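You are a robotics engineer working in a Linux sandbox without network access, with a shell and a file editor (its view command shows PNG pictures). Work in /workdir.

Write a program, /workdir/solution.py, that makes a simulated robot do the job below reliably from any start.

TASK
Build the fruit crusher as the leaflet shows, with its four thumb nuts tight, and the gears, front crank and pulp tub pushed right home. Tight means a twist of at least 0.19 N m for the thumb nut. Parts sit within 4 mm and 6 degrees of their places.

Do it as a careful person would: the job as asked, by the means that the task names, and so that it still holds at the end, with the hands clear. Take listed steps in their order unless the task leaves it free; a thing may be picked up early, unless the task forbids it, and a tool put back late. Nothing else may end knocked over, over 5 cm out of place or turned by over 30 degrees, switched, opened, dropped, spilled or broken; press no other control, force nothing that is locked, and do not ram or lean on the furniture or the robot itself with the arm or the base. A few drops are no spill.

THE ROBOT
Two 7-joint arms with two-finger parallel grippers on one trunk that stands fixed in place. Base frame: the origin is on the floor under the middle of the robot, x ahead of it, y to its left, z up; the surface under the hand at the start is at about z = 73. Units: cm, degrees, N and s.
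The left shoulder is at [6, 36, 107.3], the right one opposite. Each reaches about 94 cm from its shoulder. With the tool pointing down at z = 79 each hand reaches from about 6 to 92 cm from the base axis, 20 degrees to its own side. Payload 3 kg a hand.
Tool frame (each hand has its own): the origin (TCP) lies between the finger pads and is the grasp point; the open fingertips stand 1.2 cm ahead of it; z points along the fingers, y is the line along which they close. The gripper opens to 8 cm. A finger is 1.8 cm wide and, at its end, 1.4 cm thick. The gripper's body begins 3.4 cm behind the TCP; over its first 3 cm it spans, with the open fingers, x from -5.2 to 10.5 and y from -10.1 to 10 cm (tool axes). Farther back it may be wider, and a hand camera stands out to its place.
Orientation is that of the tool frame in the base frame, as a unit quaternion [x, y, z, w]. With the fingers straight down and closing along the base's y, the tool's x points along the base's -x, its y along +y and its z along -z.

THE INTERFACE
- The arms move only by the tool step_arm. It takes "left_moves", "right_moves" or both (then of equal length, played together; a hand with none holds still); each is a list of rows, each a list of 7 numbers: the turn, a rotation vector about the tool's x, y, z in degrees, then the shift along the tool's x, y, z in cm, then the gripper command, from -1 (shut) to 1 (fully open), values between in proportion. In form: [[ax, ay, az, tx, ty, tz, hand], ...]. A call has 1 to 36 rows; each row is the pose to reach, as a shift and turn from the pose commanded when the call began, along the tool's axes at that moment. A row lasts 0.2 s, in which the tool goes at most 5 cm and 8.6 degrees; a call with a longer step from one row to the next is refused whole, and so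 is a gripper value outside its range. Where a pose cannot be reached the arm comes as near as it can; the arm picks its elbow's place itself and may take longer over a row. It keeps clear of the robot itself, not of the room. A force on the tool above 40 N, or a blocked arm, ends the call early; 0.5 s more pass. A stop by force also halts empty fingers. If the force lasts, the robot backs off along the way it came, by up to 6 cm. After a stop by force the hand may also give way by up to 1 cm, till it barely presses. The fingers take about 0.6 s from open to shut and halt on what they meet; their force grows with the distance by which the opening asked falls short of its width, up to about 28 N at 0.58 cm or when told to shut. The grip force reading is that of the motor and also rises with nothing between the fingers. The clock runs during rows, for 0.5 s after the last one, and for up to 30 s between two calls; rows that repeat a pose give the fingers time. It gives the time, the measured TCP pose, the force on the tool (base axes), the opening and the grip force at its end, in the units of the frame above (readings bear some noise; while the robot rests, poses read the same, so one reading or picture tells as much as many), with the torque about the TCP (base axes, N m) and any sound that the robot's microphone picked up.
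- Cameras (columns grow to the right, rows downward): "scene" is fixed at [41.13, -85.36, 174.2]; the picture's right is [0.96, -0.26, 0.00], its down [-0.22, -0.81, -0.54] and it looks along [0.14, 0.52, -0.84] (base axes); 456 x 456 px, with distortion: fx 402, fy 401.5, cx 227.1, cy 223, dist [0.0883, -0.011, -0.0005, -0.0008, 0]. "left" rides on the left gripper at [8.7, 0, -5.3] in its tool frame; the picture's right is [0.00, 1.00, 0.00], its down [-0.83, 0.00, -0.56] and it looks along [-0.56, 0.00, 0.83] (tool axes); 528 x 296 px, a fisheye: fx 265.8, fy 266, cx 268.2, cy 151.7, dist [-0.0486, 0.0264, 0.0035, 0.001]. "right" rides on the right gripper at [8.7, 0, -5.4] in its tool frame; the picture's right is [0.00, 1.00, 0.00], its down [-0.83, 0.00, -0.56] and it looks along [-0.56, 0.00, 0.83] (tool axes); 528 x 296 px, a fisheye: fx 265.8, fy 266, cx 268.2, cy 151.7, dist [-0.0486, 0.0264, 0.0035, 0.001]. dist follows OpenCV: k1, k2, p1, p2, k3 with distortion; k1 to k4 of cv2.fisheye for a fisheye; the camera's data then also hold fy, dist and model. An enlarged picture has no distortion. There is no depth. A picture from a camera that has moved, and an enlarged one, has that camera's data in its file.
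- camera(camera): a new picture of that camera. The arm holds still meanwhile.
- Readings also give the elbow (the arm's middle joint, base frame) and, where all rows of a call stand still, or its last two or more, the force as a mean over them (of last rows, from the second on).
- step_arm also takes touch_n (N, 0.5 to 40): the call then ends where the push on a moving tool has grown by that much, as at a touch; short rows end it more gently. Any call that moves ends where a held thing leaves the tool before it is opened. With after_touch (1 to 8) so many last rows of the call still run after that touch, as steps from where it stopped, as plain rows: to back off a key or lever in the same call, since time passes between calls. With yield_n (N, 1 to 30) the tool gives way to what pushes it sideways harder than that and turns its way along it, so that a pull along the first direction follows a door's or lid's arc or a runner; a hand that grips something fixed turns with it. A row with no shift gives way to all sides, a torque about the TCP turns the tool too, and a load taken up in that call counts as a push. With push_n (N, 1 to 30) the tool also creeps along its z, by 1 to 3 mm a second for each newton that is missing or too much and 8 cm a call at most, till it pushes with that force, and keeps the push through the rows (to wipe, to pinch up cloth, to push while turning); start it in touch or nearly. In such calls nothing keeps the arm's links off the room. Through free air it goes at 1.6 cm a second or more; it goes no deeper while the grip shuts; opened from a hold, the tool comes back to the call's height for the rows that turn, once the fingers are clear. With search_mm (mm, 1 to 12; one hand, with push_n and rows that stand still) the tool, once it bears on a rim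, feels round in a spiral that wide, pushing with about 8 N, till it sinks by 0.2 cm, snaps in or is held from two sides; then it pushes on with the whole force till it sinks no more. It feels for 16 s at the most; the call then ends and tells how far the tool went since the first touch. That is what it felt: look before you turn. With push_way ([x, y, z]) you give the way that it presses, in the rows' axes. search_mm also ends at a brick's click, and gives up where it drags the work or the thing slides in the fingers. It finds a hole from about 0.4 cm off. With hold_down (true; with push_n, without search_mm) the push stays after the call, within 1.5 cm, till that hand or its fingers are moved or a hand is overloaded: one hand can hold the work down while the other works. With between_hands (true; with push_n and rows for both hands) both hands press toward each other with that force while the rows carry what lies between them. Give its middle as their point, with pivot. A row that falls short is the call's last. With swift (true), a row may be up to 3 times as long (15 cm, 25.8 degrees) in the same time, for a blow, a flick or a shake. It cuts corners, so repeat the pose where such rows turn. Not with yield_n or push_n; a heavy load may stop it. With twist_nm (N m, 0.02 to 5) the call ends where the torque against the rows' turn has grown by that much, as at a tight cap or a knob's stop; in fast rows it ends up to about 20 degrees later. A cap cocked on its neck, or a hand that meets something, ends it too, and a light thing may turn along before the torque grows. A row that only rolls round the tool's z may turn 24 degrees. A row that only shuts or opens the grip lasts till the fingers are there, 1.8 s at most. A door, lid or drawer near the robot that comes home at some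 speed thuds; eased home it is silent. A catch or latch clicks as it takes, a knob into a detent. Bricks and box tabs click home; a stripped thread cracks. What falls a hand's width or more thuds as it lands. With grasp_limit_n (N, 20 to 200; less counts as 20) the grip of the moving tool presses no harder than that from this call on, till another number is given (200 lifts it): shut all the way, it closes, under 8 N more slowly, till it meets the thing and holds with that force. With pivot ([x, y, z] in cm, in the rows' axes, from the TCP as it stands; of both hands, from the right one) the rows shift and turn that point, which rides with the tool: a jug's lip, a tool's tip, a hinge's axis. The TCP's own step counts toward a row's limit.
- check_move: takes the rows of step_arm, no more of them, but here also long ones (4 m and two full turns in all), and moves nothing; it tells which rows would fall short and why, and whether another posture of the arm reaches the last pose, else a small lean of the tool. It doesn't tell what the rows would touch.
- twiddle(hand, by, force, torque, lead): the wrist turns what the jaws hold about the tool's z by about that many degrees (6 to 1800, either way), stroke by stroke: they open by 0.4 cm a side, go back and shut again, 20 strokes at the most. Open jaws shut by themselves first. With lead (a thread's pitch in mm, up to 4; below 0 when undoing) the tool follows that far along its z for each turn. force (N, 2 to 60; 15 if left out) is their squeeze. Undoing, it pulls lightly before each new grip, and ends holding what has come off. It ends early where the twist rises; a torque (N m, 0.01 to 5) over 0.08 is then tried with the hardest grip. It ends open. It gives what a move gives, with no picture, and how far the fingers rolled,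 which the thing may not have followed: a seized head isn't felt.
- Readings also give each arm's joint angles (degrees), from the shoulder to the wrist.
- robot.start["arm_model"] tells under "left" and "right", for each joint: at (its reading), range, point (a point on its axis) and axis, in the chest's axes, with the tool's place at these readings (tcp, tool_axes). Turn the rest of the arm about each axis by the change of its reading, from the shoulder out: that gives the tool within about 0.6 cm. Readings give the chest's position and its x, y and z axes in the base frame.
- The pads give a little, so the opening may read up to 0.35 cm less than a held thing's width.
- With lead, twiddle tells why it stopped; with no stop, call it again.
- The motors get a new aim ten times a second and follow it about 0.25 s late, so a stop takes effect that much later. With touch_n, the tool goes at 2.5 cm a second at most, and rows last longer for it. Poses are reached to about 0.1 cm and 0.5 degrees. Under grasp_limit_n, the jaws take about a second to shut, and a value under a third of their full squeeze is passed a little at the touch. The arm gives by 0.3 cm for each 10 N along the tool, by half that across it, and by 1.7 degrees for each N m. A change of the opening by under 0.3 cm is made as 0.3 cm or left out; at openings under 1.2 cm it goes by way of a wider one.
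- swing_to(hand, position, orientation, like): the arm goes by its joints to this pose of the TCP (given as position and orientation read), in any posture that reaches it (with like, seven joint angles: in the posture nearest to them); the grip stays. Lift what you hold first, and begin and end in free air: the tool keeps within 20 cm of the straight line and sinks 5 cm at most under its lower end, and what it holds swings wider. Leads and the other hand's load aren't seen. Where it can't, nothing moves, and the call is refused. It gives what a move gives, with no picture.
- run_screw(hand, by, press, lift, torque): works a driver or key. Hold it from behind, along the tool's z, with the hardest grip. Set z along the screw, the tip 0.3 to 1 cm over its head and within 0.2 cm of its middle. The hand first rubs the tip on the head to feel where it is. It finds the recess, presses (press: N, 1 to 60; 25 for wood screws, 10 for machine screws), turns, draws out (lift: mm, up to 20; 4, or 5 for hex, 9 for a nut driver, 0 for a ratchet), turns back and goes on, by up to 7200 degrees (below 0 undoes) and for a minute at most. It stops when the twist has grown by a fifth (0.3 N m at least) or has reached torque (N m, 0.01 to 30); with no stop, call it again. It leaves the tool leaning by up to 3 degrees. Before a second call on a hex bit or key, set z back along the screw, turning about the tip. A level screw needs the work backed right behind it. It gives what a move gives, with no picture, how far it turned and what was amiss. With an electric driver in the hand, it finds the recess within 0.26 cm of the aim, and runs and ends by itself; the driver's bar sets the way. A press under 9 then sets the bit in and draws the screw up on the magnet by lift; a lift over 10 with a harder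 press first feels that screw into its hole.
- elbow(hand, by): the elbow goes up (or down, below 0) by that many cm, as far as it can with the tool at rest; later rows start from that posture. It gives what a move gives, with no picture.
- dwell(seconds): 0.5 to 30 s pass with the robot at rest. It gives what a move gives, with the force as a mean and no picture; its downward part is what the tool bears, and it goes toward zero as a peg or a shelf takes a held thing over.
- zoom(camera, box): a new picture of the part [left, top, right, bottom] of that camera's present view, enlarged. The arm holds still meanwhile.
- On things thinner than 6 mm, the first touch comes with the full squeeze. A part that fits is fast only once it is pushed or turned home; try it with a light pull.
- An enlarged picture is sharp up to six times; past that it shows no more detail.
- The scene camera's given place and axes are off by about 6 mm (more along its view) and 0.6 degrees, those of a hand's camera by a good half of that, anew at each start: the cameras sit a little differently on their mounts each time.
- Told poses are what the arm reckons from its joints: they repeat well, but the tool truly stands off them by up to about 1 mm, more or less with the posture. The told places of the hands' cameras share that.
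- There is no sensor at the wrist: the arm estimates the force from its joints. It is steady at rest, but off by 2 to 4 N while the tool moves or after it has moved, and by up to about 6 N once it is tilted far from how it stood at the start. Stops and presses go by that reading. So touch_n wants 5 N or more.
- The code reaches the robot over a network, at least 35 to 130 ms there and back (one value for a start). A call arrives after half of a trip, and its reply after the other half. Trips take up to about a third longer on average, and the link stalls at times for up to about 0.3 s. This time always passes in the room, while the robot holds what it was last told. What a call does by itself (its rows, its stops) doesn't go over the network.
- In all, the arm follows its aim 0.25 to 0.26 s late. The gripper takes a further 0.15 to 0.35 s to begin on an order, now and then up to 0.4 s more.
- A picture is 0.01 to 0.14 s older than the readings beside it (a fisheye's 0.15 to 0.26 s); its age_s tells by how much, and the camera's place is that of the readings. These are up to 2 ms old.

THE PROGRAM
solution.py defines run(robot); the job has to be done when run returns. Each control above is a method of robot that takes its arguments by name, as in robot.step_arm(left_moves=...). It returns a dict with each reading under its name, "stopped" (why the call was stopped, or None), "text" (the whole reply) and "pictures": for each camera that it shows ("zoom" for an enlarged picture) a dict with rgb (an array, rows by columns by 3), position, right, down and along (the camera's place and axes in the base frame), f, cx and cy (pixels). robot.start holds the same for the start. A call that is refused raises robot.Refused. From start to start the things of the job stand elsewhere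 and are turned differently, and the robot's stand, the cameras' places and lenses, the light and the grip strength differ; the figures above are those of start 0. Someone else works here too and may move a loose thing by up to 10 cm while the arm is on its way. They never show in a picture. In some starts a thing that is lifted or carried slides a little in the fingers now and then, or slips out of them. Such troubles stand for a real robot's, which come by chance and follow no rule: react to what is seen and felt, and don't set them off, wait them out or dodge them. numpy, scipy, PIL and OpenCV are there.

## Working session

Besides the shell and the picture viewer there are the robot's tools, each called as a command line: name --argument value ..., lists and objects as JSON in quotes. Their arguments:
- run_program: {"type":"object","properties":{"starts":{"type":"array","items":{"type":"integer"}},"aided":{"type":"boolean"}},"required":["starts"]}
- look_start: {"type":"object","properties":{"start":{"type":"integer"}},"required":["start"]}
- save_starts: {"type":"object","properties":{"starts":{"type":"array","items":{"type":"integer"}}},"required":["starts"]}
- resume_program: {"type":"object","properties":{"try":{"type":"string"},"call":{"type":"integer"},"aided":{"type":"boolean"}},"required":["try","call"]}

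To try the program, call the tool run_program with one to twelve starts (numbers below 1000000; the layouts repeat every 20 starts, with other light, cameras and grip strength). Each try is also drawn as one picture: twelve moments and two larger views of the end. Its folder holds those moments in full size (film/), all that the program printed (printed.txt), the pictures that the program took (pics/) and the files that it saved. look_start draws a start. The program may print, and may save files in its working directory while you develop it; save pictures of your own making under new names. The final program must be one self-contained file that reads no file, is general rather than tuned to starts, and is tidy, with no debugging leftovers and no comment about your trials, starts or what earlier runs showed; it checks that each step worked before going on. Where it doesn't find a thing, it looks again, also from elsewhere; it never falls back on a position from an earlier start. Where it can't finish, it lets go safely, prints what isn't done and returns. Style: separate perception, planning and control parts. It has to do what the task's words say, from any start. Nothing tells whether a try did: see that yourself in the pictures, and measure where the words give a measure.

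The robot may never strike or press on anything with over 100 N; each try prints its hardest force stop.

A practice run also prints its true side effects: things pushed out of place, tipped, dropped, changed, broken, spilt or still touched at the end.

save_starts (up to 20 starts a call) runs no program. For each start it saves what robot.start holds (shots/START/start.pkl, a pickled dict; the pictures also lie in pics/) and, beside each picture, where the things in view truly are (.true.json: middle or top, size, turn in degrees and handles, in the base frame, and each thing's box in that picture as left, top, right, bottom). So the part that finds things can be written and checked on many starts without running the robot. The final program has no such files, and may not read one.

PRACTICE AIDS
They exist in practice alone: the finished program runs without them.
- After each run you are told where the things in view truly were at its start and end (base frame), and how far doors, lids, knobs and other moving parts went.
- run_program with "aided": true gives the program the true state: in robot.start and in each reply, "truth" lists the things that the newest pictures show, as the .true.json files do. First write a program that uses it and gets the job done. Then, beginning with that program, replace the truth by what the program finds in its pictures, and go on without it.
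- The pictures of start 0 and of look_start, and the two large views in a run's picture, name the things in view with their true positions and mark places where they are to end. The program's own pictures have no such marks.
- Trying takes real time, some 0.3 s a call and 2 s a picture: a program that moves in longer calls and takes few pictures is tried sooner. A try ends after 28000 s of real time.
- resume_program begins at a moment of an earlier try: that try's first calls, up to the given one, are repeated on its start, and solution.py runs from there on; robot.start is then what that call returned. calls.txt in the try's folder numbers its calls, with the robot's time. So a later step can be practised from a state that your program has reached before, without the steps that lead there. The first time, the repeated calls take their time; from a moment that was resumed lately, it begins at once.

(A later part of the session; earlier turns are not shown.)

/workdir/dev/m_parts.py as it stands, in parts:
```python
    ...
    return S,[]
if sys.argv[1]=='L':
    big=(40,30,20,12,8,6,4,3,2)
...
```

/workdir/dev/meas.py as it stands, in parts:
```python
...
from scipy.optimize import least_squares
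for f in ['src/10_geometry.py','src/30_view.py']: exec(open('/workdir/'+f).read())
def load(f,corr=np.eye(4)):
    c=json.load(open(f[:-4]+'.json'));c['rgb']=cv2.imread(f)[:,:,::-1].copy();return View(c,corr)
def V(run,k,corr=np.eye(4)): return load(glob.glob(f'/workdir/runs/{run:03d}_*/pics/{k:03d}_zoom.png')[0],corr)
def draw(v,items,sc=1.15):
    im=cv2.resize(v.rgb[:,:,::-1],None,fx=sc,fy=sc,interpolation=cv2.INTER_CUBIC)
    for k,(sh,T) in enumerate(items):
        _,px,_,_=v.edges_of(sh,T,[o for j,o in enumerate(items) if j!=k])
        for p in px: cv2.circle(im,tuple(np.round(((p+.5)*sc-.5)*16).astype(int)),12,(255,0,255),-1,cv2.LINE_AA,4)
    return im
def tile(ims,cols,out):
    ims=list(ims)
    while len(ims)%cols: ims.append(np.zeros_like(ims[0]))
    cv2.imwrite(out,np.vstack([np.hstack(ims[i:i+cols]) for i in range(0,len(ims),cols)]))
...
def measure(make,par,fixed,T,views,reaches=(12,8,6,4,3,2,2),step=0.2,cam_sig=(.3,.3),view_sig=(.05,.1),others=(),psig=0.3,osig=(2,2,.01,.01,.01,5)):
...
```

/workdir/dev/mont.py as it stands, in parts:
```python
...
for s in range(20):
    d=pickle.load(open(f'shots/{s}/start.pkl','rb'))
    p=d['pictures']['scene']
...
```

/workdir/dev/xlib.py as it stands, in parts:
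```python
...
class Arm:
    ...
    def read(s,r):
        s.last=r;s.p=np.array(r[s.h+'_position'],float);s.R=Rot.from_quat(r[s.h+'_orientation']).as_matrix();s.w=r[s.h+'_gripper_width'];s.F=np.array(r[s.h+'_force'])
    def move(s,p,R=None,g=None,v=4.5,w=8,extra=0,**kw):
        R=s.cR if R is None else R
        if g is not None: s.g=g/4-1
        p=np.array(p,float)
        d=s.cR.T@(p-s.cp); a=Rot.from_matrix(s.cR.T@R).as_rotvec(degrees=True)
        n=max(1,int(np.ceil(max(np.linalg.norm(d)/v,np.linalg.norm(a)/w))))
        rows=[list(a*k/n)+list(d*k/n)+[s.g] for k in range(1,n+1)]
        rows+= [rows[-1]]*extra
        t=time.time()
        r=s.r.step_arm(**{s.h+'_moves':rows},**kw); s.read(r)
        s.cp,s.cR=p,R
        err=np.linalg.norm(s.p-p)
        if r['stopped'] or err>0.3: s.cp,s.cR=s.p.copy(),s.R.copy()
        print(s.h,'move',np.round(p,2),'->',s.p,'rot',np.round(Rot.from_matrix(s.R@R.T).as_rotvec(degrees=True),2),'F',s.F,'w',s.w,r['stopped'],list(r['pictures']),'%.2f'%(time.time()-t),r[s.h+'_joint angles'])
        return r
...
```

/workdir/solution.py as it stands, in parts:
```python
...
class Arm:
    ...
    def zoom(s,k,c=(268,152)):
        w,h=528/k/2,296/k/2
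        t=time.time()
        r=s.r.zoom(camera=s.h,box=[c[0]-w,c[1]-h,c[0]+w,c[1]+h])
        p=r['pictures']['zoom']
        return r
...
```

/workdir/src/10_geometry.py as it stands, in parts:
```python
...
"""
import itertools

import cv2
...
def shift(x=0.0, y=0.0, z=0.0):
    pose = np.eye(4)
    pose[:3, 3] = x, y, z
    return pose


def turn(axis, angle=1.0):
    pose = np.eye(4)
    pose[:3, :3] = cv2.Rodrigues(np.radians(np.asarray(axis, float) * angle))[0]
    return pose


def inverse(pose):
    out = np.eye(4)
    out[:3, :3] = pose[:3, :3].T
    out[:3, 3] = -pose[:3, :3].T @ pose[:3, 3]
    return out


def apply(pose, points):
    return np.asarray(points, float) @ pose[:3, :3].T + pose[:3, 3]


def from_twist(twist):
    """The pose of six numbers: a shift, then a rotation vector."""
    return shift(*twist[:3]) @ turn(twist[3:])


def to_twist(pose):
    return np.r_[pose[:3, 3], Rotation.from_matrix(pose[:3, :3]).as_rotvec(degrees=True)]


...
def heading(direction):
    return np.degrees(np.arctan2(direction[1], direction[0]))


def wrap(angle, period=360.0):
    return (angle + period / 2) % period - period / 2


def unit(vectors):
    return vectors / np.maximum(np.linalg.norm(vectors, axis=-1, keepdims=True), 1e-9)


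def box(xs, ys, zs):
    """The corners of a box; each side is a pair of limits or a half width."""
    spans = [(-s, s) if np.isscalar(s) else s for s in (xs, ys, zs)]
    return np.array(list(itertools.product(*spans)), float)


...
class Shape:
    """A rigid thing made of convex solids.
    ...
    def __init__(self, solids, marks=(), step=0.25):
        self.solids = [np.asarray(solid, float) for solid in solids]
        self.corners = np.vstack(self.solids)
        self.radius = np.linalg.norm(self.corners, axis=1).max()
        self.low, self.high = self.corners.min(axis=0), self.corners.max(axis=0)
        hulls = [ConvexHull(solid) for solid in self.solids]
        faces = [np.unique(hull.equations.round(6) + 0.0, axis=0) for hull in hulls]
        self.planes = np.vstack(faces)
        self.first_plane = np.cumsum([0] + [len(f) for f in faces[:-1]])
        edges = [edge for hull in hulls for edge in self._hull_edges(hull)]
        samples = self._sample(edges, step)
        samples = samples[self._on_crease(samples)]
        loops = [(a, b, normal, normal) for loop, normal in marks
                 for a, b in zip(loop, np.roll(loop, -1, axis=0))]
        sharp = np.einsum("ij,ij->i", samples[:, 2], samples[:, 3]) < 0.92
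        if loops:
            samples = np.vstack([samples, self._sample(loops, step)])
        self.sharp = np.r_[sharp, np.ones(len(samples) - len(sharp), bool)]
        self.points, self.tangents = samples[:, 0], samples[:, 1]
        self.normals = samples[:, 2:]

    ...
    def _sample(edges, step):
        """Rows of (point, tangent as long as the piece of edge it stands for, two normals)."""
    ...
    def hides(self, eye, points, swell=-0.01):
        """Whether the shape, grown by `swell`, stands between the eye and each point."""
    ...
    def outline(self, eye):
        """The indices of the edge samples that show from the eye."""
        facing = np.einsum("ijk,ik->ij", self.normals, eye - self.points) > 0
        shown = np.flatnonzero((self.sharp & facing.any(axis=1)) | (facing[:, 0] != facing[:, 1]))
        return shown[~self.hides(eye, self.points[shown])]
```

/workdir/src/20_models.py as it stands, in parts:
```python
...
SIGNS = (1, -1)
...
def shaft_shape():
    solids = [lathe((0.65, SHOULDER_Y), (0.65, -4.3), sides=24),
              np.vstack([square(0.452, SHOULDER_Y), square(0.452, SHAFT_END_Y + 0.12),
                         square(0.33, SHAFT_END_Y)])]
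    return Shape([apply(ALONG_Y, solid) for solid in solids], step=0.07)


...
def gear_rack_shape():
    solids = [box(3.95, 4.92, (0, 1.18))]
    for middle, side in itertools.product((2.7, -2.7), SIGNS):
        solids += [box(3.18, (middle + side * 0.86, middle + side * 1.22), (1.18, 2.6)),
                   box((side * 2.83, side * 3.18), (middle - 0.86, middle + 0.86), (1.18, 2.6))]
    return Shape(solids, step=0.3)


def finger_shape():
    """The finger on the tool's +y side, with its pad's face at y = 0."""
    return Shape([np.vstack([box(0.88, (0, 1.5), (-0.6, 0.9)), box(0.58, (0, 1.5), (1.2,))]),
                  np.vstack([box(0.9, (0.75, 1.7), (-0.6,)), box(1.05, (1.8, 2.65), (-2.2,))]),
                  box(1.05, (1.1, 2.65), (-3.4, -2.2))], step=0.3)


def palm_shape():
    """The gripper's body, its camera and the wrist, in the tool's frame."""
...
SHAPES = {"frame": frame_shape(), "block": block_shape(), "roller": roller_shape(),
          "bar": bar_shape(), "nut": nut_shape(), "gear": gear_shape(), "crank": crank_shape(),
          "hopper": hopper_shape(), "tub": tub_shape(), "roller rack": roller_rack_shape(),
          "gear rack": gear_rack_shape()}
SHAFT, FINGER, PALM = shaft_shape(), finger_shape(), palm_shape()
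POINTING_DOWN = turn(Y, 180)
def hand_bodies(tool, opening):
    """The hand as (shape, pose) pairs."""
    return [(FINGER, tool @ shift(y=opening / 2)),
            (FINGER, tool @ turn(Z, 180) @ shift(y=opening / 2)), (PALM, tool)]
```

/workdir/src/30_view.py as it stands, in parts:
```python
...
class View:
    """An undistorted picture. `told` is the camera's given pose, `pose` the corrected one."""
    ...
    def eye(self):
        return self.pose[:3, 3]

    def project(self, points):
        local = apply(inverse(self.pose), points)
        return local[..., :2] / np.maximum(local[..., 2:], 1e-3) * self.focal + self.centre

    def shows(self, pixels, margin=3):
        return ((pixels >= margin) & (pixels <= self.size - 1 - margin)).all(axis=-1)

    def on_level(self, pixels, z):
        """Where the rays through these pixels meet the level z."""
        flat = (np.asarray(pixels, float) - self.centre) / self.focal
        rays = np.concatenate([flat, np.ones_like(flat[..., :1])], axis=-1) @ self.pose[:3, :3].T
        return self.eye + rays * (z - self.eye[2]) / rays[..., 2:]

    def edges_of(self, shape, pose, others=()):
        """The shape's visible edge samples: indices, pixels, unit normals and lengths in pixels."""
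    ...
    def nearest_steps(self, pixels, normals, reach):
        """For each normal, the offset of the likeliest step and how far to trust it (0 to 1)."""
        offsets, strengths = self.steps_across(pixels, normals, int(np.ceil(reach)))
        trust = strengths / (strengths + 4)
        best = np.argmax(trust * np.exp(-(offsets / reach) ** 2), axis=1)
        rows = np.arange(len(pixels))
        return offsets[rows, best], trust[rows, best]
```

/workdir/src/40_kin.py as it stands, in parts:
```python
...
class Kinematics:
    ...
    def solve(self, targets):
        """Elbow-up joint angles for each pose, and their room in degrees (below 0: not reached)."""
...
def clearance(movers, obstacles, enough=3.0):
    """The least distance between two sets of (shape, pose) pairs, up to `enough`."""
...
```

View /workdir/view/a.png

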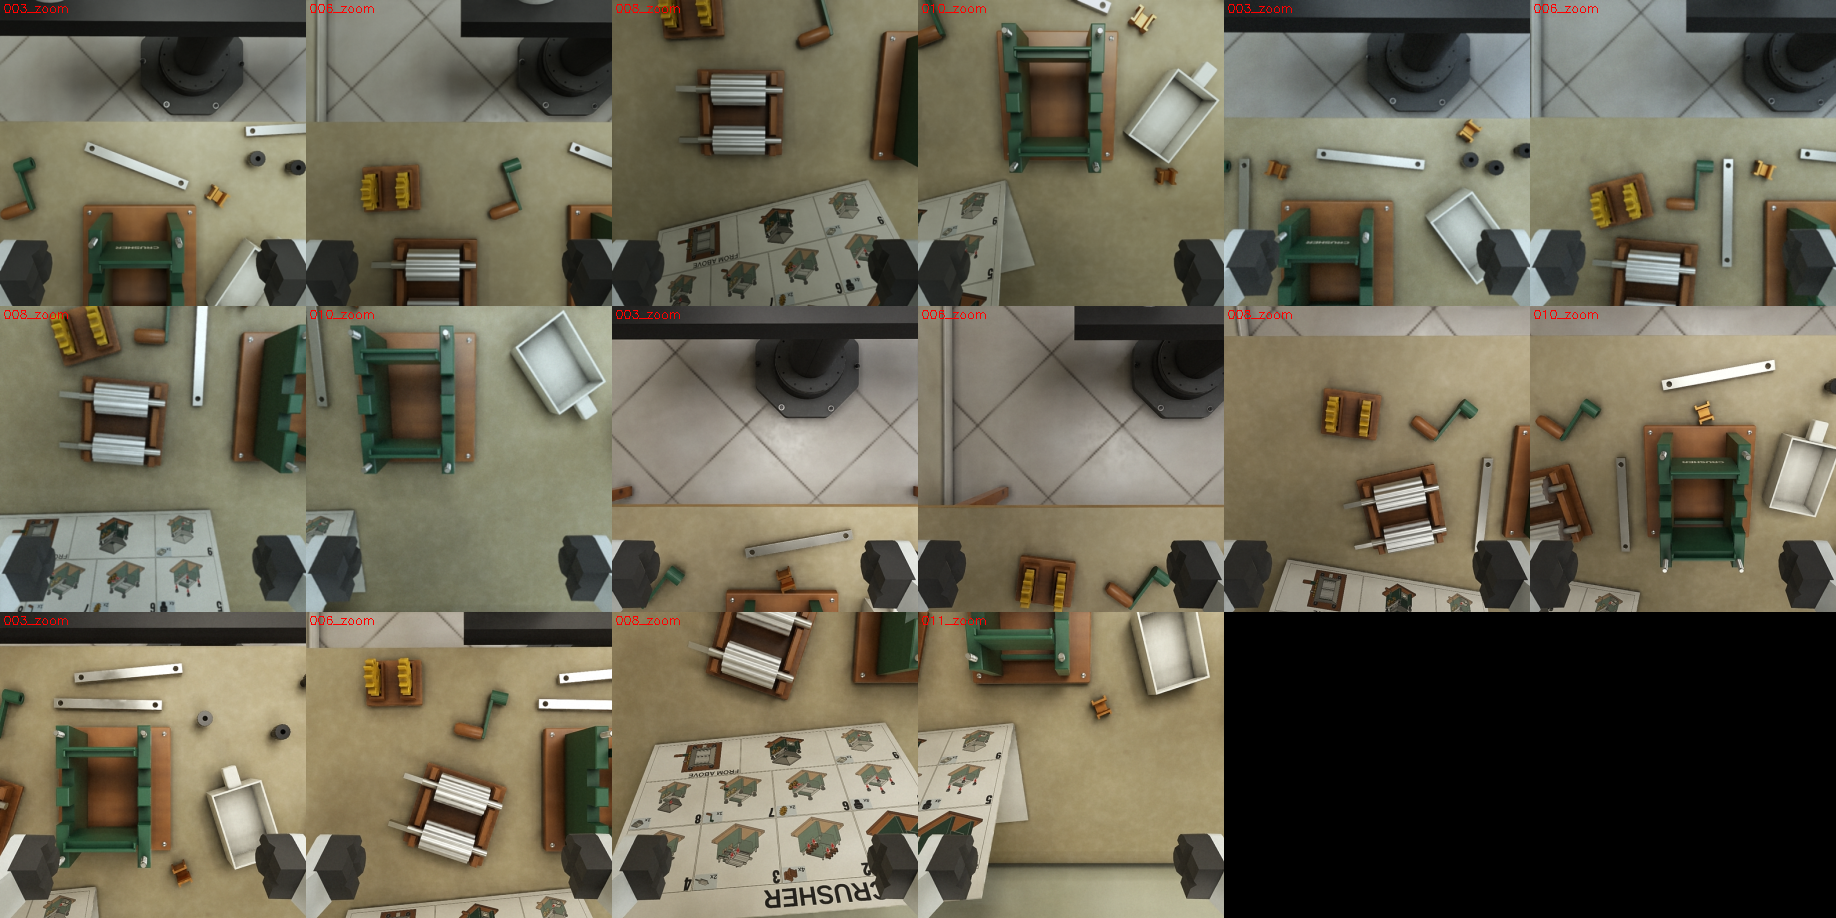

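```bash
cd /workdir; export OMP_NUM_THREADS=1 OPENBLAS_NUM_THREADS=1
python3 - <<'E'
s=open('dev/m_parts.py').read()
exec(s[:s.index("if sys.argv")])
def mk(w):
  def fing(g,e,t,hx,z0,z1,c1,c2,t2):
    S=[]
    for s in (1,-1):
        prof=lambda ys:np.vstack([box(hx,ys,(z0,z1-c1)),box(hx-c2,ys,(z1-c2,)),box(hx-c1,ys,(z1,))])
        S.append(prof((s*(w/2+e),s*(w/2+t))))
    return S,[]
  return fing
par=dict(g=0,e=.06,t=1.06,hx=.88,z0=-.59,z1=1.22,c1=.38,c2=.11,t2=1.5)
for w,ks,corr in [(8,[(5,22),(5,23),(5,3)],cR),(3.02,[(6,81)],cR),(3.02,[(7,25)],cR),(8,[(6,75),(6,80)],from_twist([-.03,.33,-.2,.29,-.16,-.19]))]:
    views=[V(*k) for k in ks]
    for v in views:
        M=shift(8.7,0,-5.35);M[:3,:3]=np.c_[[0,1,0],[-.826,0,-.5636],[-.5636,0,.826]];v.pose=M@corr
    sh,P,c=measure(mk(w),par,['g','t2','hx','z1'],np.eye(4),views,reaches=(12,8,6,4,3,2,2),step=.05,cam_sig=(.3,.03),view_sig=(.001,.001),osig=[.001]*6,psig=.03)
    ims.append(draw(views[0],[(sh,P)],.9))
tile(ims,4,'view/a.png')
import pickle
for s in range(0,20,4):
    d=pickle.load(open(f'shots/{s}/start.pkl','rb'))
    for h in ('left','right'):
        T=shift(*d[h+'_position']);T[:3,:3]=Rotation.from_quat(d[h+'_orientation']).as_matrix()
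        print(to_twist(inverse(T)@View(d['pictures'][h]).told).round(2),end=' ')
    print()
def tri(obs):
    A=0;b=0
    for w,p in obs:
        o=w.eye;d=unit(w.on_level(p,73)-o);M=np.eye(3)-np.outer(d,d);A=A+M;b=b+M@o
    print(np.round(np.linalg.solve(A,b),2))
a=V(5,19,cR);b=V(3,1)
tri([(a,np.array([494,183])/1.15),(b,np.array([53,328])/1.3)]);tri([(a,np.array([135,189])/1.15),(b,np.array([462,581])/1.3)])
c=V(5,23,cR);tri([(c,np.array([1178-607,1157-607])/1.15),(b,np.array([197,6])/1.3)])
print(a.on_level(np.array([[494,183],[135,189]])/1.15,73.3))
E
```

```text
med res 0.32 {'e': 0.079, 't': 1.041, 'z0': -0.543, 'c1': 0.372, 'c2': 0.138}
pose [-0.  0.  0.  0. -0. -0.] cam [-0.043 -0.095 -0.265  0.001  0.01   0.026]
views [0. 0. 0. 0. 0. 0.]
med res 0.37 {'e': 0.038, 't': 1.01, 'z0': -0.565, 'c1': 0.373, 'c2': 0.122}
pose [-0.  0.  0.  0. -0. -0.] cam [-0.039 -0.109 -0.29   0.005  0.009  0.027]
views [0. 0. 0. 0. 0. 0.]
med res 0.27 {'e': 0.054, 't': 1.039, 'z0': -0.579, 'c1': 0.38, 'c2': 0.113}
pose [-0.  0.  0.  0. -0. -0.] cam [-0.037 -0.153 -0.446  0.001  0.     0.001]
views [0. 0. 0. 0. 0. 0.]
med res 0.23 {'e': 0.066, 't': 1.034, 'z0': -0.591, 'c1': 0.33, 'c2': 0.138}
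pose [-0. -0.  0.  0. -0. -0.] cam [ 0.111 -0.063 -0.14   0.003  0.002  0.001]
views [0. 0. 0. 0. 0. 0.]
[  8.59   0.04  -5.34 -26.87 -26.88  87.01] [  8.82  -0.12  -5.29 -26.78 -26.95  87.08] 
[  8.59  -0.01  -5.35 -26.73 -26.88  87.06] [  8.78  -0.1   -5.28 -26.77 -26.92  87.05] 
[  8.61  -0.02  -5.36 -26.81 -26.78  87.13] [  8.83   0.03  -5.29 -26.78 -26.76  87.18] 
[  8.76  -0.04  -5.35 -26.87 -26.8   87.17] [  8.57   0.12  -5.29 -26.86 -26.8   87.17] 
[  8.71  -0.    -5.33 -26.88 -26.85  87.12] [  8.52   0.04  -5.34 -26.76 -26.81  86.98] 
[79.72 -3.19 71.95]
[ 75.98 -46.27  72.41]
[92.67 -5.74 99.21]
[[ 78.34318591  -3.4857787   73.3       ]
 [ 75.32453511 -45.55689837  73.3       ]]
```

View /workdir/view/a.png

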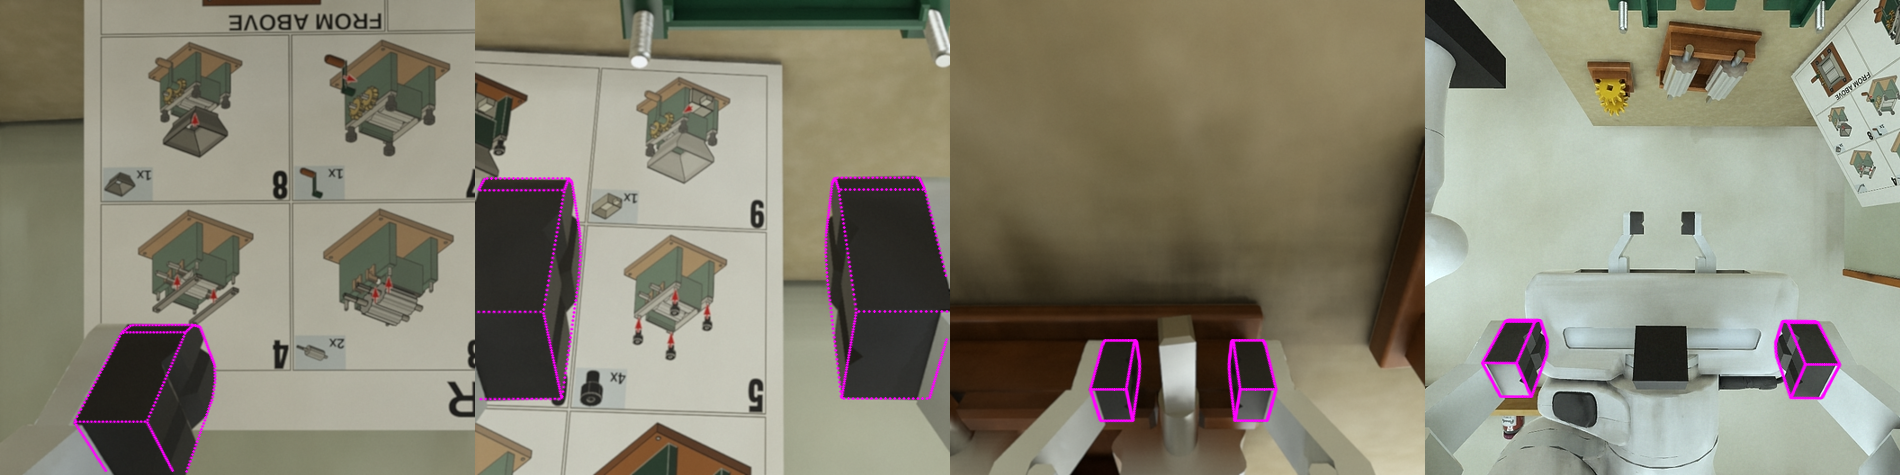

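```bash
cd /workdir; python3 - <<'E'
s=open('src/20_models.py').read()
s=s.replace('''def finger_shape():''','''def leaflet_shape():
    return Shape([np.vstack([box((0, 16), 21.1, (0,)), box((0,), 21.1, (0.3,)),
                             box((13,), 21.1, (27,))])], step=0.8)


def pad_shape():
    """The black pad of the finger on the tool's +y side."""
    depth = (0.02, 0.97)
    return Shape([np.vstack([box(0.87, depth, (-0.56, 0.85)), box(0.74, depth, (1.09,)),
                             box(0.5, depth, (1.22,))])], step=0.08)


def finger_shape():''')
s=s.replace('''"gear rack": gear_rack_shape()}
SHAFT, FINGER, PALM = shaft_shape(), finger_shape(), palm_shape()''','''"gear rack": gear_rack_shape(), "leaflet": leaflet_shape()}
SHAFT, PAD, FINGER, PALM = shaft_shape(), pad_shape(), finger_shape(), palm_shape()
RACK_LOADS = {
    "roller rack": [("roller", shift(side * 4.22, 0, 3.65) @ turn(Y, side * 7.5))
                    for side in SIGNS],
    "gear rack": [("gear", shift(0, side * 2.7, 4.07) @ turn(Y, -15)) for side in SIGNS]}
COUNTS = {"leaflet": 1, "roller rack": 1, "gear rack": 1, "hopper": 1, "tub": 1, "bar": 2,
          "crank": 1, "block": 4, "nut": 4}''')
open('src/20_models.py','w').write(s)
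s=open('src/10_geometry.py').read()
s=s.replace("import itertools\n","import functools\nimport itertools\n")
s=s.replace('''        samples = self._sample(edges, step)
''','''        self.lines = np.array([edge[:2] for edge in edges])
        samples = self._sample(edges, step)
''')
s=s.replace("        self.corners = np","        self.marks = list(marks)\n        self.corners = np") if 0 else s
open('src/10_geometry.py','w').write(s)
E
cat >> src/30_view.py <<'E'

    @functools.cached_property
    def edge_distances(self):
        """For each of twelve directions, the distance in pixels to an edge that runs that way."""
        dx, dy = (cv2.Sobel(self.tone, cv2.CV_32F, *order) for order in ((1, 0), (0, 1)))
        xx, yy, xy = ((a * b).sum(axis=2) for a, b in ((dx, dx), (dy, dy), (dx, dy)))
        strength = np.sqrt(xx + yy)
        normal = np.arctan2(cv2.blur(2 * xy, (3, 3)), cv2.blur(xx - yy, (3, 3))) / 2
        floor = max(14.0, 2.2 * float(np.median(strength)))
        edges = cv2.Canny((strength * np.cos(normal)).astype(np.int16),
                          (strength * np.sin(normal)).astype(np.int16),
                          floor, 2 * floor, L2gradient=True) > 0
        maps = []
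        for direction in range(0, 180, 15):
            alike = np.abs(wrap(np.degrees(normal) + 90 - direction, 180)) < 18
            maps.append(cv2.distanceTransform((~(edges & alike)).astype(np.uint8), cv2.DIST_L2, 3))
        return np.array(maps)

    @functools.cached_property
    def segments(self):
        """The picture's straight edges, as pairs of pixels."""
        finder = cv2.createLineSegmentDetector()
        found = [finder.detect(np.ascontiguousarray(self.rgb[..., channel]))[0]
                 for channel in (0, 2)]
        ends = np.vstack([np.zeros((0, 1, 4)), *(f for f in found if f is not None)])
        return ends.reshape(-1, 2, 2)

    @functools.cached_property
    def colours(self):
        """Masks of the kit's colours; bare metal and white plastic count as pale."""
        smooth = cv2.GaussianBlur(self.rgb, (0, 0), 1.0)
        red, green, blue = np.log(smooth.astype(np.float32) + 6).transpose(2, 0, 1)
        masks = {"green": green - red > 0.25, "warm": red - blue > 0.8}
        masks["pale"] = ~masks["green"] & ~masks["warm"]
        masks["dark"] = masks["pale"] & (green < np.percentile(green, 70) - 0.35)
        return masks

    def coloured(self, colour, pixels):
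        column, row = np.moveaxis(np.clip(np.rint(pixels), 0, self.size - 1).astype(int), -1, 0)
        return self.colours[colour][row, column] & self.shows(pixels, 0)

    def rate(self, shape, index, poses, tolerance):
        """For each pose, the share of these edge samples that fall near a like edge."""
        local = (inverse(self.pose) @ poses).astype(np.float32)
        spin = local[:, :3, :3].transpose(0, 2, 1)
        points = shape.points[index].astype(np.float32) @ spin + local[:, None, :3, 3]
        tangents = shape.tangents[index].astype(np.float32) @ spin
        flat = points[..., :2] / np.maximum(points[..., 2:], 0.1)
        along = tangents[..., :2] - flat * tangents[..., 2:]
        pixels = flat * self.focal + self.centre
        column, row = np.moveaxis(np.clip(np.rint(pixels), 0, self.size - 1).astype(int), -1, 0)
        direction = np.rint(np.arctan2(along[..., 1], along[..., 0]) * 12 / np.pi).astype(int) % 12
        near = np.maximum(0, 1 - self.edge_distances[direction, row, column] / tolerance)
        weights = np.linalg.norm(along, axis=2)
        return (near * weights * self.shows(pixels, 0)).sum(axis=1) / weights.sum(axis=1)
E
cat > src/32_fit.py <<'E'


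def nudged(pose, twist):
    """The pose shifted along, and turned about, base axes through its own origin."""
    out = turn(twist[3:]) @ pose
    out[:3, 3] = pose[:3, 3] + twist[:3]
    return out


def thinned(index, most):
    return index[np.linspace(0, len(index) - 1, min(most, len(index))).astype(int)]


def align(sightings, slack, reaches=(6, 4, 3, 2)):
    """The unknowns that lay model edges best on picture edges.

    A sighting is (view, shape, others, place): `place` maps the unknowns to the poses of the
    camera and the shape, and `others` may hide it. `slack` is each unknown's expected size.
    """
    slack = np.asarray(slack, float)
    unknowns = np.zeros(len(slack))
    for reach in reaches:
        matches = []
        for view, shape, others, place in sightings:
            view.pose, pose = place(unknowns * slack)
            index, pixels, normals, lengths = view.edges_of(shape, pose, others)
            if len(index):
                offsets, trust = view.nearest_steps(pixels, normals, reach)
                weights = trust * np.minimum(lengths, 12) / 15
                matches.append((view, place, shape.points[index], normals,
                                pixels + normals * offsets[:, None],
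                                weights * min(1, 60 / (weights.sum() + 1e-9))))
        for _ in range(3):
            normal, right = np.eye(len(slack)), -unknowns
            for view, place, points, normals, targets, weights in matches:
                trials = [place(u * slack) for u in [unknowns, *(unknowns + 1e-3 * np.eye(len(slack)))]]
                local = np.array([apply(inverse(camera) @ pose, points) for camera, pose in trials])
                pixels = local[..., :2] / local[..., 2:] * view.focal + view.centre
                misses = ((pixels - targets) * normals).sum(axis=2)
                noise = np.hypot(0.4, 0.015 * view.focal / local[0, :, 2])
                weight = weights / (1 + (misses[0] / (0.35 * reach)) ** 2) / noise ** 2
                slopes = (misses[1:] - misses[0]) / 1e-3
                normal = normal + (slopes * weight) @ slopes.T
                right = right - (slopes * weight) @ misses[0]
            unknowns = unknowns + np.linalg.solve(normal, right)
    for view, _, _, place in sightings:
        view.pose = place(unknowns * slack)[0]
    return unknowns * slack


def support(views, shape, pose, others=()):
    """The share of the shape's visible edges that the pictures bear out."""
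    found = total = 0.0
    for view in views:
        index, pixels, normals, lengths = view.edges_of(shape, pose, others)
        if len(index):
            close = max(1.0, 0.035 * view.focal / np.linalg.norm(pose[:3, 3] - view.eye))
            offsets, trust = view.nearest_steps(pixels, normals, close + 1)
            found += lengths @ ((np.abs(offsets) < close) * np.minimum(1, trust / 0.45))
            total += lengths.sum()
    return found / max(total, 40.0)


def fit(views, shape, pose, slack, others=(), reaches=(6, 4, 3, 2)):
    """Refines a pose that is already right to a few pixels. Returns it with its support."""
    sightings = [(view, shape, others, lambda twist, camera=view.pose: (camera, nudged(pose, twist)))
                 for view in views]
    found = nudged(pose, align(sightings, slack, reaches))
    return found, support(views, shape, found, others)


def search(views, shape, pose, slack, others=()):
    """Finds a pose that may be off by about twice `slack`. Returns it with its support."""
    slack = np.asarray(slack, float)
    seen = [(view, thinned(index, 160)) for view in views
            if len(index := view.edges_of(shape, pose, others)[0]) > 10]
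    results = [fit(views, shape, pose, slack, others)]
    if not seen:
        return results[0]
    random = np.random.default_rng(0)
    spread = max(slack[:3].max(), 0.6 * shape.radius * np.radians(slack[3:].max()))
    leaders = np.zeros((1, 6))
    for scale, count in ((1, 1500), (0.35, 700), (0.12, 500), (0.04, 300)):
        twists = np.resize(leaders, (count, 6)) + random.normal(size=(count, 6)) * slack * scale
        twists[:len(leaders)] = leaders
        poses = np.tile(pose, (count, 1, 1))
        poses[:, :3, :3] = Rotation.from_rotvec(twists[:, 3:], degrees=True).as_matrix() @ pose[:3, :3]
        poses[:, :3, 3] += twists[:, :3]
        rating = sum(view.rate(shape, index, poses, 2 + 0.5 * spread * scale * view.focal
                               / np.linalg.norm(pose[:3, 3] - view.eye)) for view, index in seen)
        leaders = distinct(twists[np.argsort(-rating)[:200]], slack * max(scale / 2, 0.15),
                           count // 50)
    results += [fit(views, shape, nudged(pose, twist), slack, others) for twist in leaders[:2]]
    return max(results, key=lambda result: result[1])


def distinct(rows, spacing, most):
    """The first rows that differ from all earlier ones by more than `spacing` in some column."""
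    kept = rows[:1]
    for row in rows[1:]:
        if len(kept) < most and (np.abs(kept - row) > spacing).any(axis=1).all():
            kept = np.vstack([kept, row])
    return kept


def calibrate(frame_views, pad_views, frame):
    """A hand camera's offset from its given mount, and the frame's pose.

    The finger pads, seen at known openings, fix the camera's place; the frame, seen from
    several sides, fixes its direction. `pad_views` holds (view, tool pose, opening).
    """
    pads = [(view, pose) for view, tool, opening in pad_views
            for _, pose in hand_bodies(tool, opening)[:2]]
    view, tool, opening = pad_views[0]
    pair = Shape([apply(inverse(tool) @ pose, PAD.corners) for _, pose in pads[:2]], step=0.1)
    seen = search([view], pair, tool, [0.35] * 3 + [0.01] * 3)[0]
    first = shift(*view.told[:3, :3].T @ (tool - seen)[:3, 3])
    for view in frame_views:
        view.pose = view.told @ first
    frame = search(frame_views, SHAPES["frame"], frame, [0.4, 0.4, 0.3, 0.01, 0.01, 0.5])[0]

    def pad_place(view, pose):
        return lambda x: (view.told @ first @ from_twist(x[:6]), pose)

    def frame_place(view, own):
        return lambda x: (view.told @ first @ from_twist(x[:6]) @ from_twist(x[own:own + 6]),
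                          nudged(frame, x[6:12]))

    sightings = [(view, PAD, (), pad_place(view, pose)) for view, pose in pads]
    sightings += [(view, SHAPES["frame"], (), frame_place(view, 12 + 6 * k))
                  for k, view in enumerate(frame_views)]
    slack = [0.2] * 3 + [0.4] * 3 + [0.5, 0.5, 0.5, 0.02, 0.02, 1]
    found = align(sightings, slack + ([0.05] * 3 + [0.06] * 3) * len(frame_views), (8, 6, 4, 3, 2))
    return first @ from_twist(found[:6]), nudged(frame, found[6:12])


COLOURS = {"frame": "green", "crank": "green", "block": "warm", "gear": "warm", "nut": "dark",
           "gear rack": "warm"}
ON_TABLE = np.array([0.3, 0.3, 0.05, 0.1, 0.1, 4])


class Finder:
    """Finds things of one kind that rest on a level surface in a given attitude."""

    def __init__(self, kind, attitude=np.eye(4)):
        self.colour = COLOURS.get(kind, "pale")
        self.shape = SHAPES[kind]
        if kind in RACK_LOADS:
            self.shape = Shape(self.shape.solids + [apply(pose, solid) for load, pose in RACK_LOADS[kind]
                                                    for solid in SHAPES[load].solids], step=0.5)
        self.rest = shift(z=-apply(attitude, self.shape.corners)[:, 2].min()) @ attitude
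        above = apply(inverse(self.rest), [0, 0, 50])
        self.index = thinned(self.shape.outline(above), 140)
        middles = np.array([solid.mean(axis=0) for solid in self.shape.solids])
        spots = np.vstack([(solid + middle) / 2 for solid, middle in zip(self.shape.solids, middles)])
        self.spots = apply(self.rest, spots[thinned(np.arange(len(spots)), 30)])
        lines = self.shape.lines[~self.shape.hides(above, self.shape.lines.mean(axis=1))]
        lines = apply(self.rest, lines)
        lines = lines[np.abs(lines[:, 0, 2] - lines[:, 1, 2]) < 0.05]
        lines = lines[np.argsort(-np.linalg.norm(lines[:, 0] - lines[:, 1], axis=1)
                                 - 0.01 * lines[:, 0, 2], kind="stable")]
        self.lines = distinct(lines.reshape(-1, 6), 0.25, 10).reshape(-1, 2, 3)
        self.round = kind == "nut" and abs(attitude[2, 2]) > 0.99

    def _along_segments(self, view, level):
        """Rows of (x, y, yaw) that lay a long edge of the model on a straight edge of the picture."""
        guesses = []
        for line in self.lines:
            ends = view.on_level(view.segments, level + line[0, 2])[..., :2]
            share = np.linalg.norm(ends[:, 1] - ends[:, 0], axis=1) / np.linalg.norm(line[1] - line[0])
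            ends = ends[(share > 0.22) & (share < 1.15)] @ [1, 1j]
            own = line[:, :2] @ [1, 1j]
            for pair, end in itertools.product((ends, ends[:, ::-1]), (0, 1)):
                yaw = np.angle((pair[:, 1] - pair[:, 0]) / (own[1] - own[0]))
                origin = pair[:, end] - own[end] * np.exp(1j * yaw)
                guesses.append(np.c_[origin.real, origin.imag, np.degrees(yaw)])
        return np.vstack(guesses)

    def _on_colour(self, view, level, others, scale):
        """Rows of (x, y, yaw) on patches of the thing's colour that nothing known accounts for."""
        stride = max(2, int(0.14 * self.shape.radius * scale))
        patches = cv2.morphologyEx(view.colours[self.colour].astype(np.uint8), cv2.MORPH_CLOSE,
                                   np.ones((int(1.2 * scale) | 1,) * 2, np.uint8))
        pixels = np.argwhere(patches[::stride, ::stride])[:, ::-1] * stride
        places = view.on_level(pixels, level + self.rest[2, 3])
        places = places[unclaimed(view, places, others)]
        yaws = [0] if self.round else np.arange(0, 360, 12)
        return np.c_[np.repeat(places[:, :2], len(yaws), axis=0), np.tile(yaws, len(places))]

    def _poses(self, guesses, level):
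        poses = np.tile(np.eye(4), (len(guesses), 1, 1))
        poses[:, :3, :3] = Rotation.from_euler("z", guesses[:, 2:], degrees=True).as_matrix()
        poses[:, :2, 3], poses[:, 2, 3] = guesses[:, :2], level
        return poses

    def find(self, view, level, others=(), within=None, most=3):
        """(pose, support) of the best matches in a picture; `within` tests rows of (x, y)."""
        scale = view.focal / (view.eye[2] - level)
        if self.shape.radius > 4:
            guesses = self._along_segments(view, level)
        else:
            guesses = self._on_colour(view, level, others, scale)
        if within is not None:
            guesses = guesses[within(guesses[:, :2])]
        guesses = guesses[thinned(np.arange(len(guesses)), 30000)]
        if not len(guesses):
            return []
        poses = self._poses(guesses, level)
        spots = self.spots @ poses[:, :3, :3].transpose(0, 2, 1) + poses[:, None, :3, 3]
        likely = view.coloured(self.colour, view.project(spots)).mean(axis=1) > 0.3
        likely[likely] = unclaimed(view, spots[likely].mean(axis=1), others)
        guesses, poses = guesses[likely], poses[likely] @ self.rest
        if not len(guesses):
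            return []
        rating = view.rate(self.shape, self.index, poses, 2 + 0.3 * scale)
        order = np.argsort(-rating)[:400]
        found = []
        for *_, k in distinct(np.c_[guesses[order, :2], order], [1.2, 1.2, np.inf], most):
            if rating[int(k)] > 0.3:
                found.append(search([view], self.shape, poses[int(k)], ON_TABLE, others))
        return found


def unclaimed(view, points, others):
    """Whether each point is in plain sight, with no known thing round it or behind it."""
    free = np.ones(len(points), bool)
    beyond = points + unit(points - view.eye) * 1.0
    for shape, pose in [*others, *view.screens]:
        back = inverse(pose)
        free[free] = ~shape.hides(apply(back, view.eye), apply(back, beyond[free]), 0.2)
    return free
E
cat > dev/build.sh <<'E'
#!/bin/bash
cd /workdir; cat src/*.py > solution.py
if [ -n "$1" ]; then cat "$@" >> solution.py; fi
python3 -m py_compile solution.py && wc -l solution.py
E
chmod +x dev/build.sh
cat > dev/env.py <<'E'
import os
os.environ['OMP_NUM_THREADS']=os.environ['OPENBLAS_NUM_THREADS']='1'
import json,sys,glob,time,pickle
for _f in sorted(glob.glob('/workdir/src/*.py')): exec(compile(open(_f).read(),_f,'exec'))
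np.set_printoptions(suppress=True,linewidth=160)
def load(f,corr=np.eye(4)):
    c=json.load(open(f[:-4]+'.json'));c['rgb']=cv2.imread(f)[:,:,::-1].copy();v=View(c,corr);v.name=f;return v
def draw(v,items,sc=1.0,txt=None):
    im=cv2.resize(v.rgb[:,:,::-1],None,fx=sc,fy=sc,interpolation=cv2.INTER_CUBIC if sc>1 else cv2.INTER_AREA)
    for k,(sh,T) in enumerate(items):
        _,px,_,_=v.edges_of(sh,T,[o for j,o in enumerate(items) if j!=k])
        for p in px: cv2.circle(im,tuple(np.round(((p+.5)*sc-.5)*16).astype(int)),8,(255,0,255),-1,cv2.LINE_AA,4)
    if txt: cv2.putText(im,txt,(3,14),0,0.45,(0,0,255),1)
    return im
def tile(ims,cols,out):
    ims=list(ims)
    while len(ims)%cols: ims.append(np.zeros_like(ims[0]))
    cv2.imwrite(out,np.vstack([np.hstack(ims[i:i+cols]) for i in range(0,len(ims),cols)]))
E
python3 - <<'E'
exec(open('dev/env.py').read())
t=time.time();F={k:Finder(k) for k in ['frame',*COUNTS]};print(time.time()-t)
for s in (0,17):
    views=[load(f) for f in sorted(glob.glob(f'runs/008_start{s}/pics/*zoom.png'))]
    known=[];fr=None
    for k,f in F.items():
        t=time.time()
        w=None if fr is None else (lambda xy:xy[:,0]>fr[0,3]-26)
        c=sorted([r for v in views for r in f.find(v,73,known,w,COUNTS.get(k,1)+1)],key=lambda r:-r[1])
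        print(k,'%.1fs'%(time.time()-t),' '.join('(%.1f,%.1f,%.0f):%.2f'%(p[0,3],p[1,3],heading(p[:,0]),q) for p,q in c[:7]))
        n=0
        for p,q in c:
            if q>.5 and n<COUNTS.get(k,1) and clearance([(f.shape,p)],known)>-0.001 and all(np.linalg.norm(p[:2,3]-o[:2,3])>2 for _,o in known): known.append((f.shape,p));n+=1
        if k=='frame': fr=c[0][0]
E
```

```text
0.12385988235473633
frame 0.9s (60.3,-20.5,180):0.67 (60.3,-20.6,180):0.67 (60.3,-20.5,-0):0.66
leaflet 0.5s (83.5,-58.3,-165):0.55 (78.0,-36.3,-165):0.54 (34.5,-41.7,-0):0.49 (34.5,-23.3,-0):0.47 (73.9,-31.4,82):0.30
roller rack 2.4s (63.1,-54.6,-1):0.59 (63.1,-53.4,-1):0.48 (61.2,-54.5,-1):0.48 (59.3,-54.4,179):0.33 (63.7,-3.3,-124):0.28 (52.9,-20.1,0):0.27 (62.5,-2.5,56):0.27
gear rack 0.7s (46.4,-62.2,3):0.59 (46.3,-62.2,2):0.55 (46.4,-62.1,-177):0.50 (63.7,-57.4,90):0.28
hopper 1.3s (60.1,-22.2,180):0.60 (63.9,-54.7,-90):0.55 (61.5,-22.2,-0):0.53 (55.2,-21.7,90):0.48 (55.2,-19.1,-90):0.48 (61.8,-54.2,-0):0.42 (62.9,-54.8,90):0.34
tub 1.3s (63.3,-1.7,-34):0.86 (64.4,-2.5,-34):0.56 (62.7,-53.5,-92):0.53 (62.8,-54.3,90):0.49 (62.7,-55.8,89):0.45 (59.8,-54.3,-91):0.31
bar 1.3s (42.4,-21.2,-111):0.98 (35.7,7.9,93):0.96 (50.2,-20.4,90):0.62 (56.4,-56.7,-90):0.54 (60.0,-56.2,-91):0.46 (60.4,-59.8,90):0.41 (94.4,-33.6,-7):0.41
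crank 0.8s (41.9,-39.7,19):0.77 (41.9,-39.5,19):0.68 (68.4,-22.7,108):0.56 (50.4,-42.6,-160):0.48 (50.2,-42.3,-160):0.47 (68.4,-25.1,90):0.42 (78.2,-42.5,-1):0.31
block 3.1s (47.7,-6.9,56):0.58 (47.7,-6.9,-126):0.55 (74.5,-0.7,89):0.55 (74.5,-0.7,89):0.55 (74.5,-0.8,-92):0.53 (60.7,-60.7,-94):0.42 (62.1,-48.5,91):0.35
nut 3.0s (41.1,-0.4,-3):0.84 (41.1,-0.4,-2):0.82 (42.6,6.5,-4):0.71 (42.6,6.5,-8):0.70 (57.0,-48.8,5):0.46 (57.2,-51.4,-8):0.37 (92.4,-42.0,-0):0.35
frame 0.6s (74.9,-15.2,180):0.62 (74.9,-15.2,180):0.62
leaflet 0.5s (49.0,-13.9,-0):0.50 (49.0,-22.1,-0):0.48 (48.4,-42.9,-180):0.41 (95.2,-48.8,178):0.17 (95.6,-46.7,176):0.17
roller rack 1.7s (80.1,-45.1,13):0.67 (78.4,-45.5,13):0.48 (56.9,-11.9,-170):0.25 (75.5,-15.4,-180):0.23 (75.5,-17.5,-180):0.21 (57.2,-10.9,-179):0.20
gear rack 1.2s (62.0,-54.7,173):0.70 (62.0,-54.7,-7):0.66 (62.0,-54.7,-7):0.66 (60.7,-54.6,-8):0.41 (78.7,-41.4,-85):0.26 (81.3,-25.7,-176):0.19
hopper 1.4s (77.0,-17.0,90):0.42 (54.0,-14.1,90):0.36 (81.7,-46.5,103):0.33 (54.1,-15.9,-90):0.33 (54.7,-59.6,180):0.26 (82.4,-47.5,-173):0.23 (77.2,-13.0,-98):0.21
tub 1.5s (72.7,2.7,-13):0.85 (73.0,2.6,-13):0.73 (62.9,-55.3,173):0.56 (79.8,-44.8,103):0.44 (58.8,-9.9,100):0.35 (80.2,-46.5,-77):0.33 (58.2,-13.2,90):0.31
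bar 1.5s (55.4,-12.1,100):0.99 (55.4,-12.1,-80):0.98 (55.1,-10.5,-80):0.79 (79.7,-29.6,180):0.78 (95.7,-53.1,-101):0.64 (79.7,-29.7,-0):0.63 (49.2,-40.3,-90):0.58
crank 1.0s (61.9,-33.1,-36):0.84 (61.9,-33.1,-37):0.83 (61.9,-33.2,-36):0.81 (64.4,-41.4,143):0.49 (64.7,-41.7,143):0.47 (64.3,-41.6,143):0.43 (64.8,-41.3,154):0.27
block 1.4s (61.5,-14.5,-161):0.71 (61.5,-14.5,19):0.70 (61.6,-14.4,-161):0.68 (61.9,-14.3,19):0.52 (62.9,-14.1,11):0.36 (81.0,-37.1,103):0.31 (77.3,-37.7,104):0.27
nut 3.2s (59.9,-15.0,-0):0.35 (95.4,-59.6,0):0.34 (59.5,-33.1,-1):0.32 (100.0,-45.1,-0):0.31 (99.5,-47.0,-11):0.31 (101.2,-34.6,7):0.30 (93.0,-60.1,0):0.29
```

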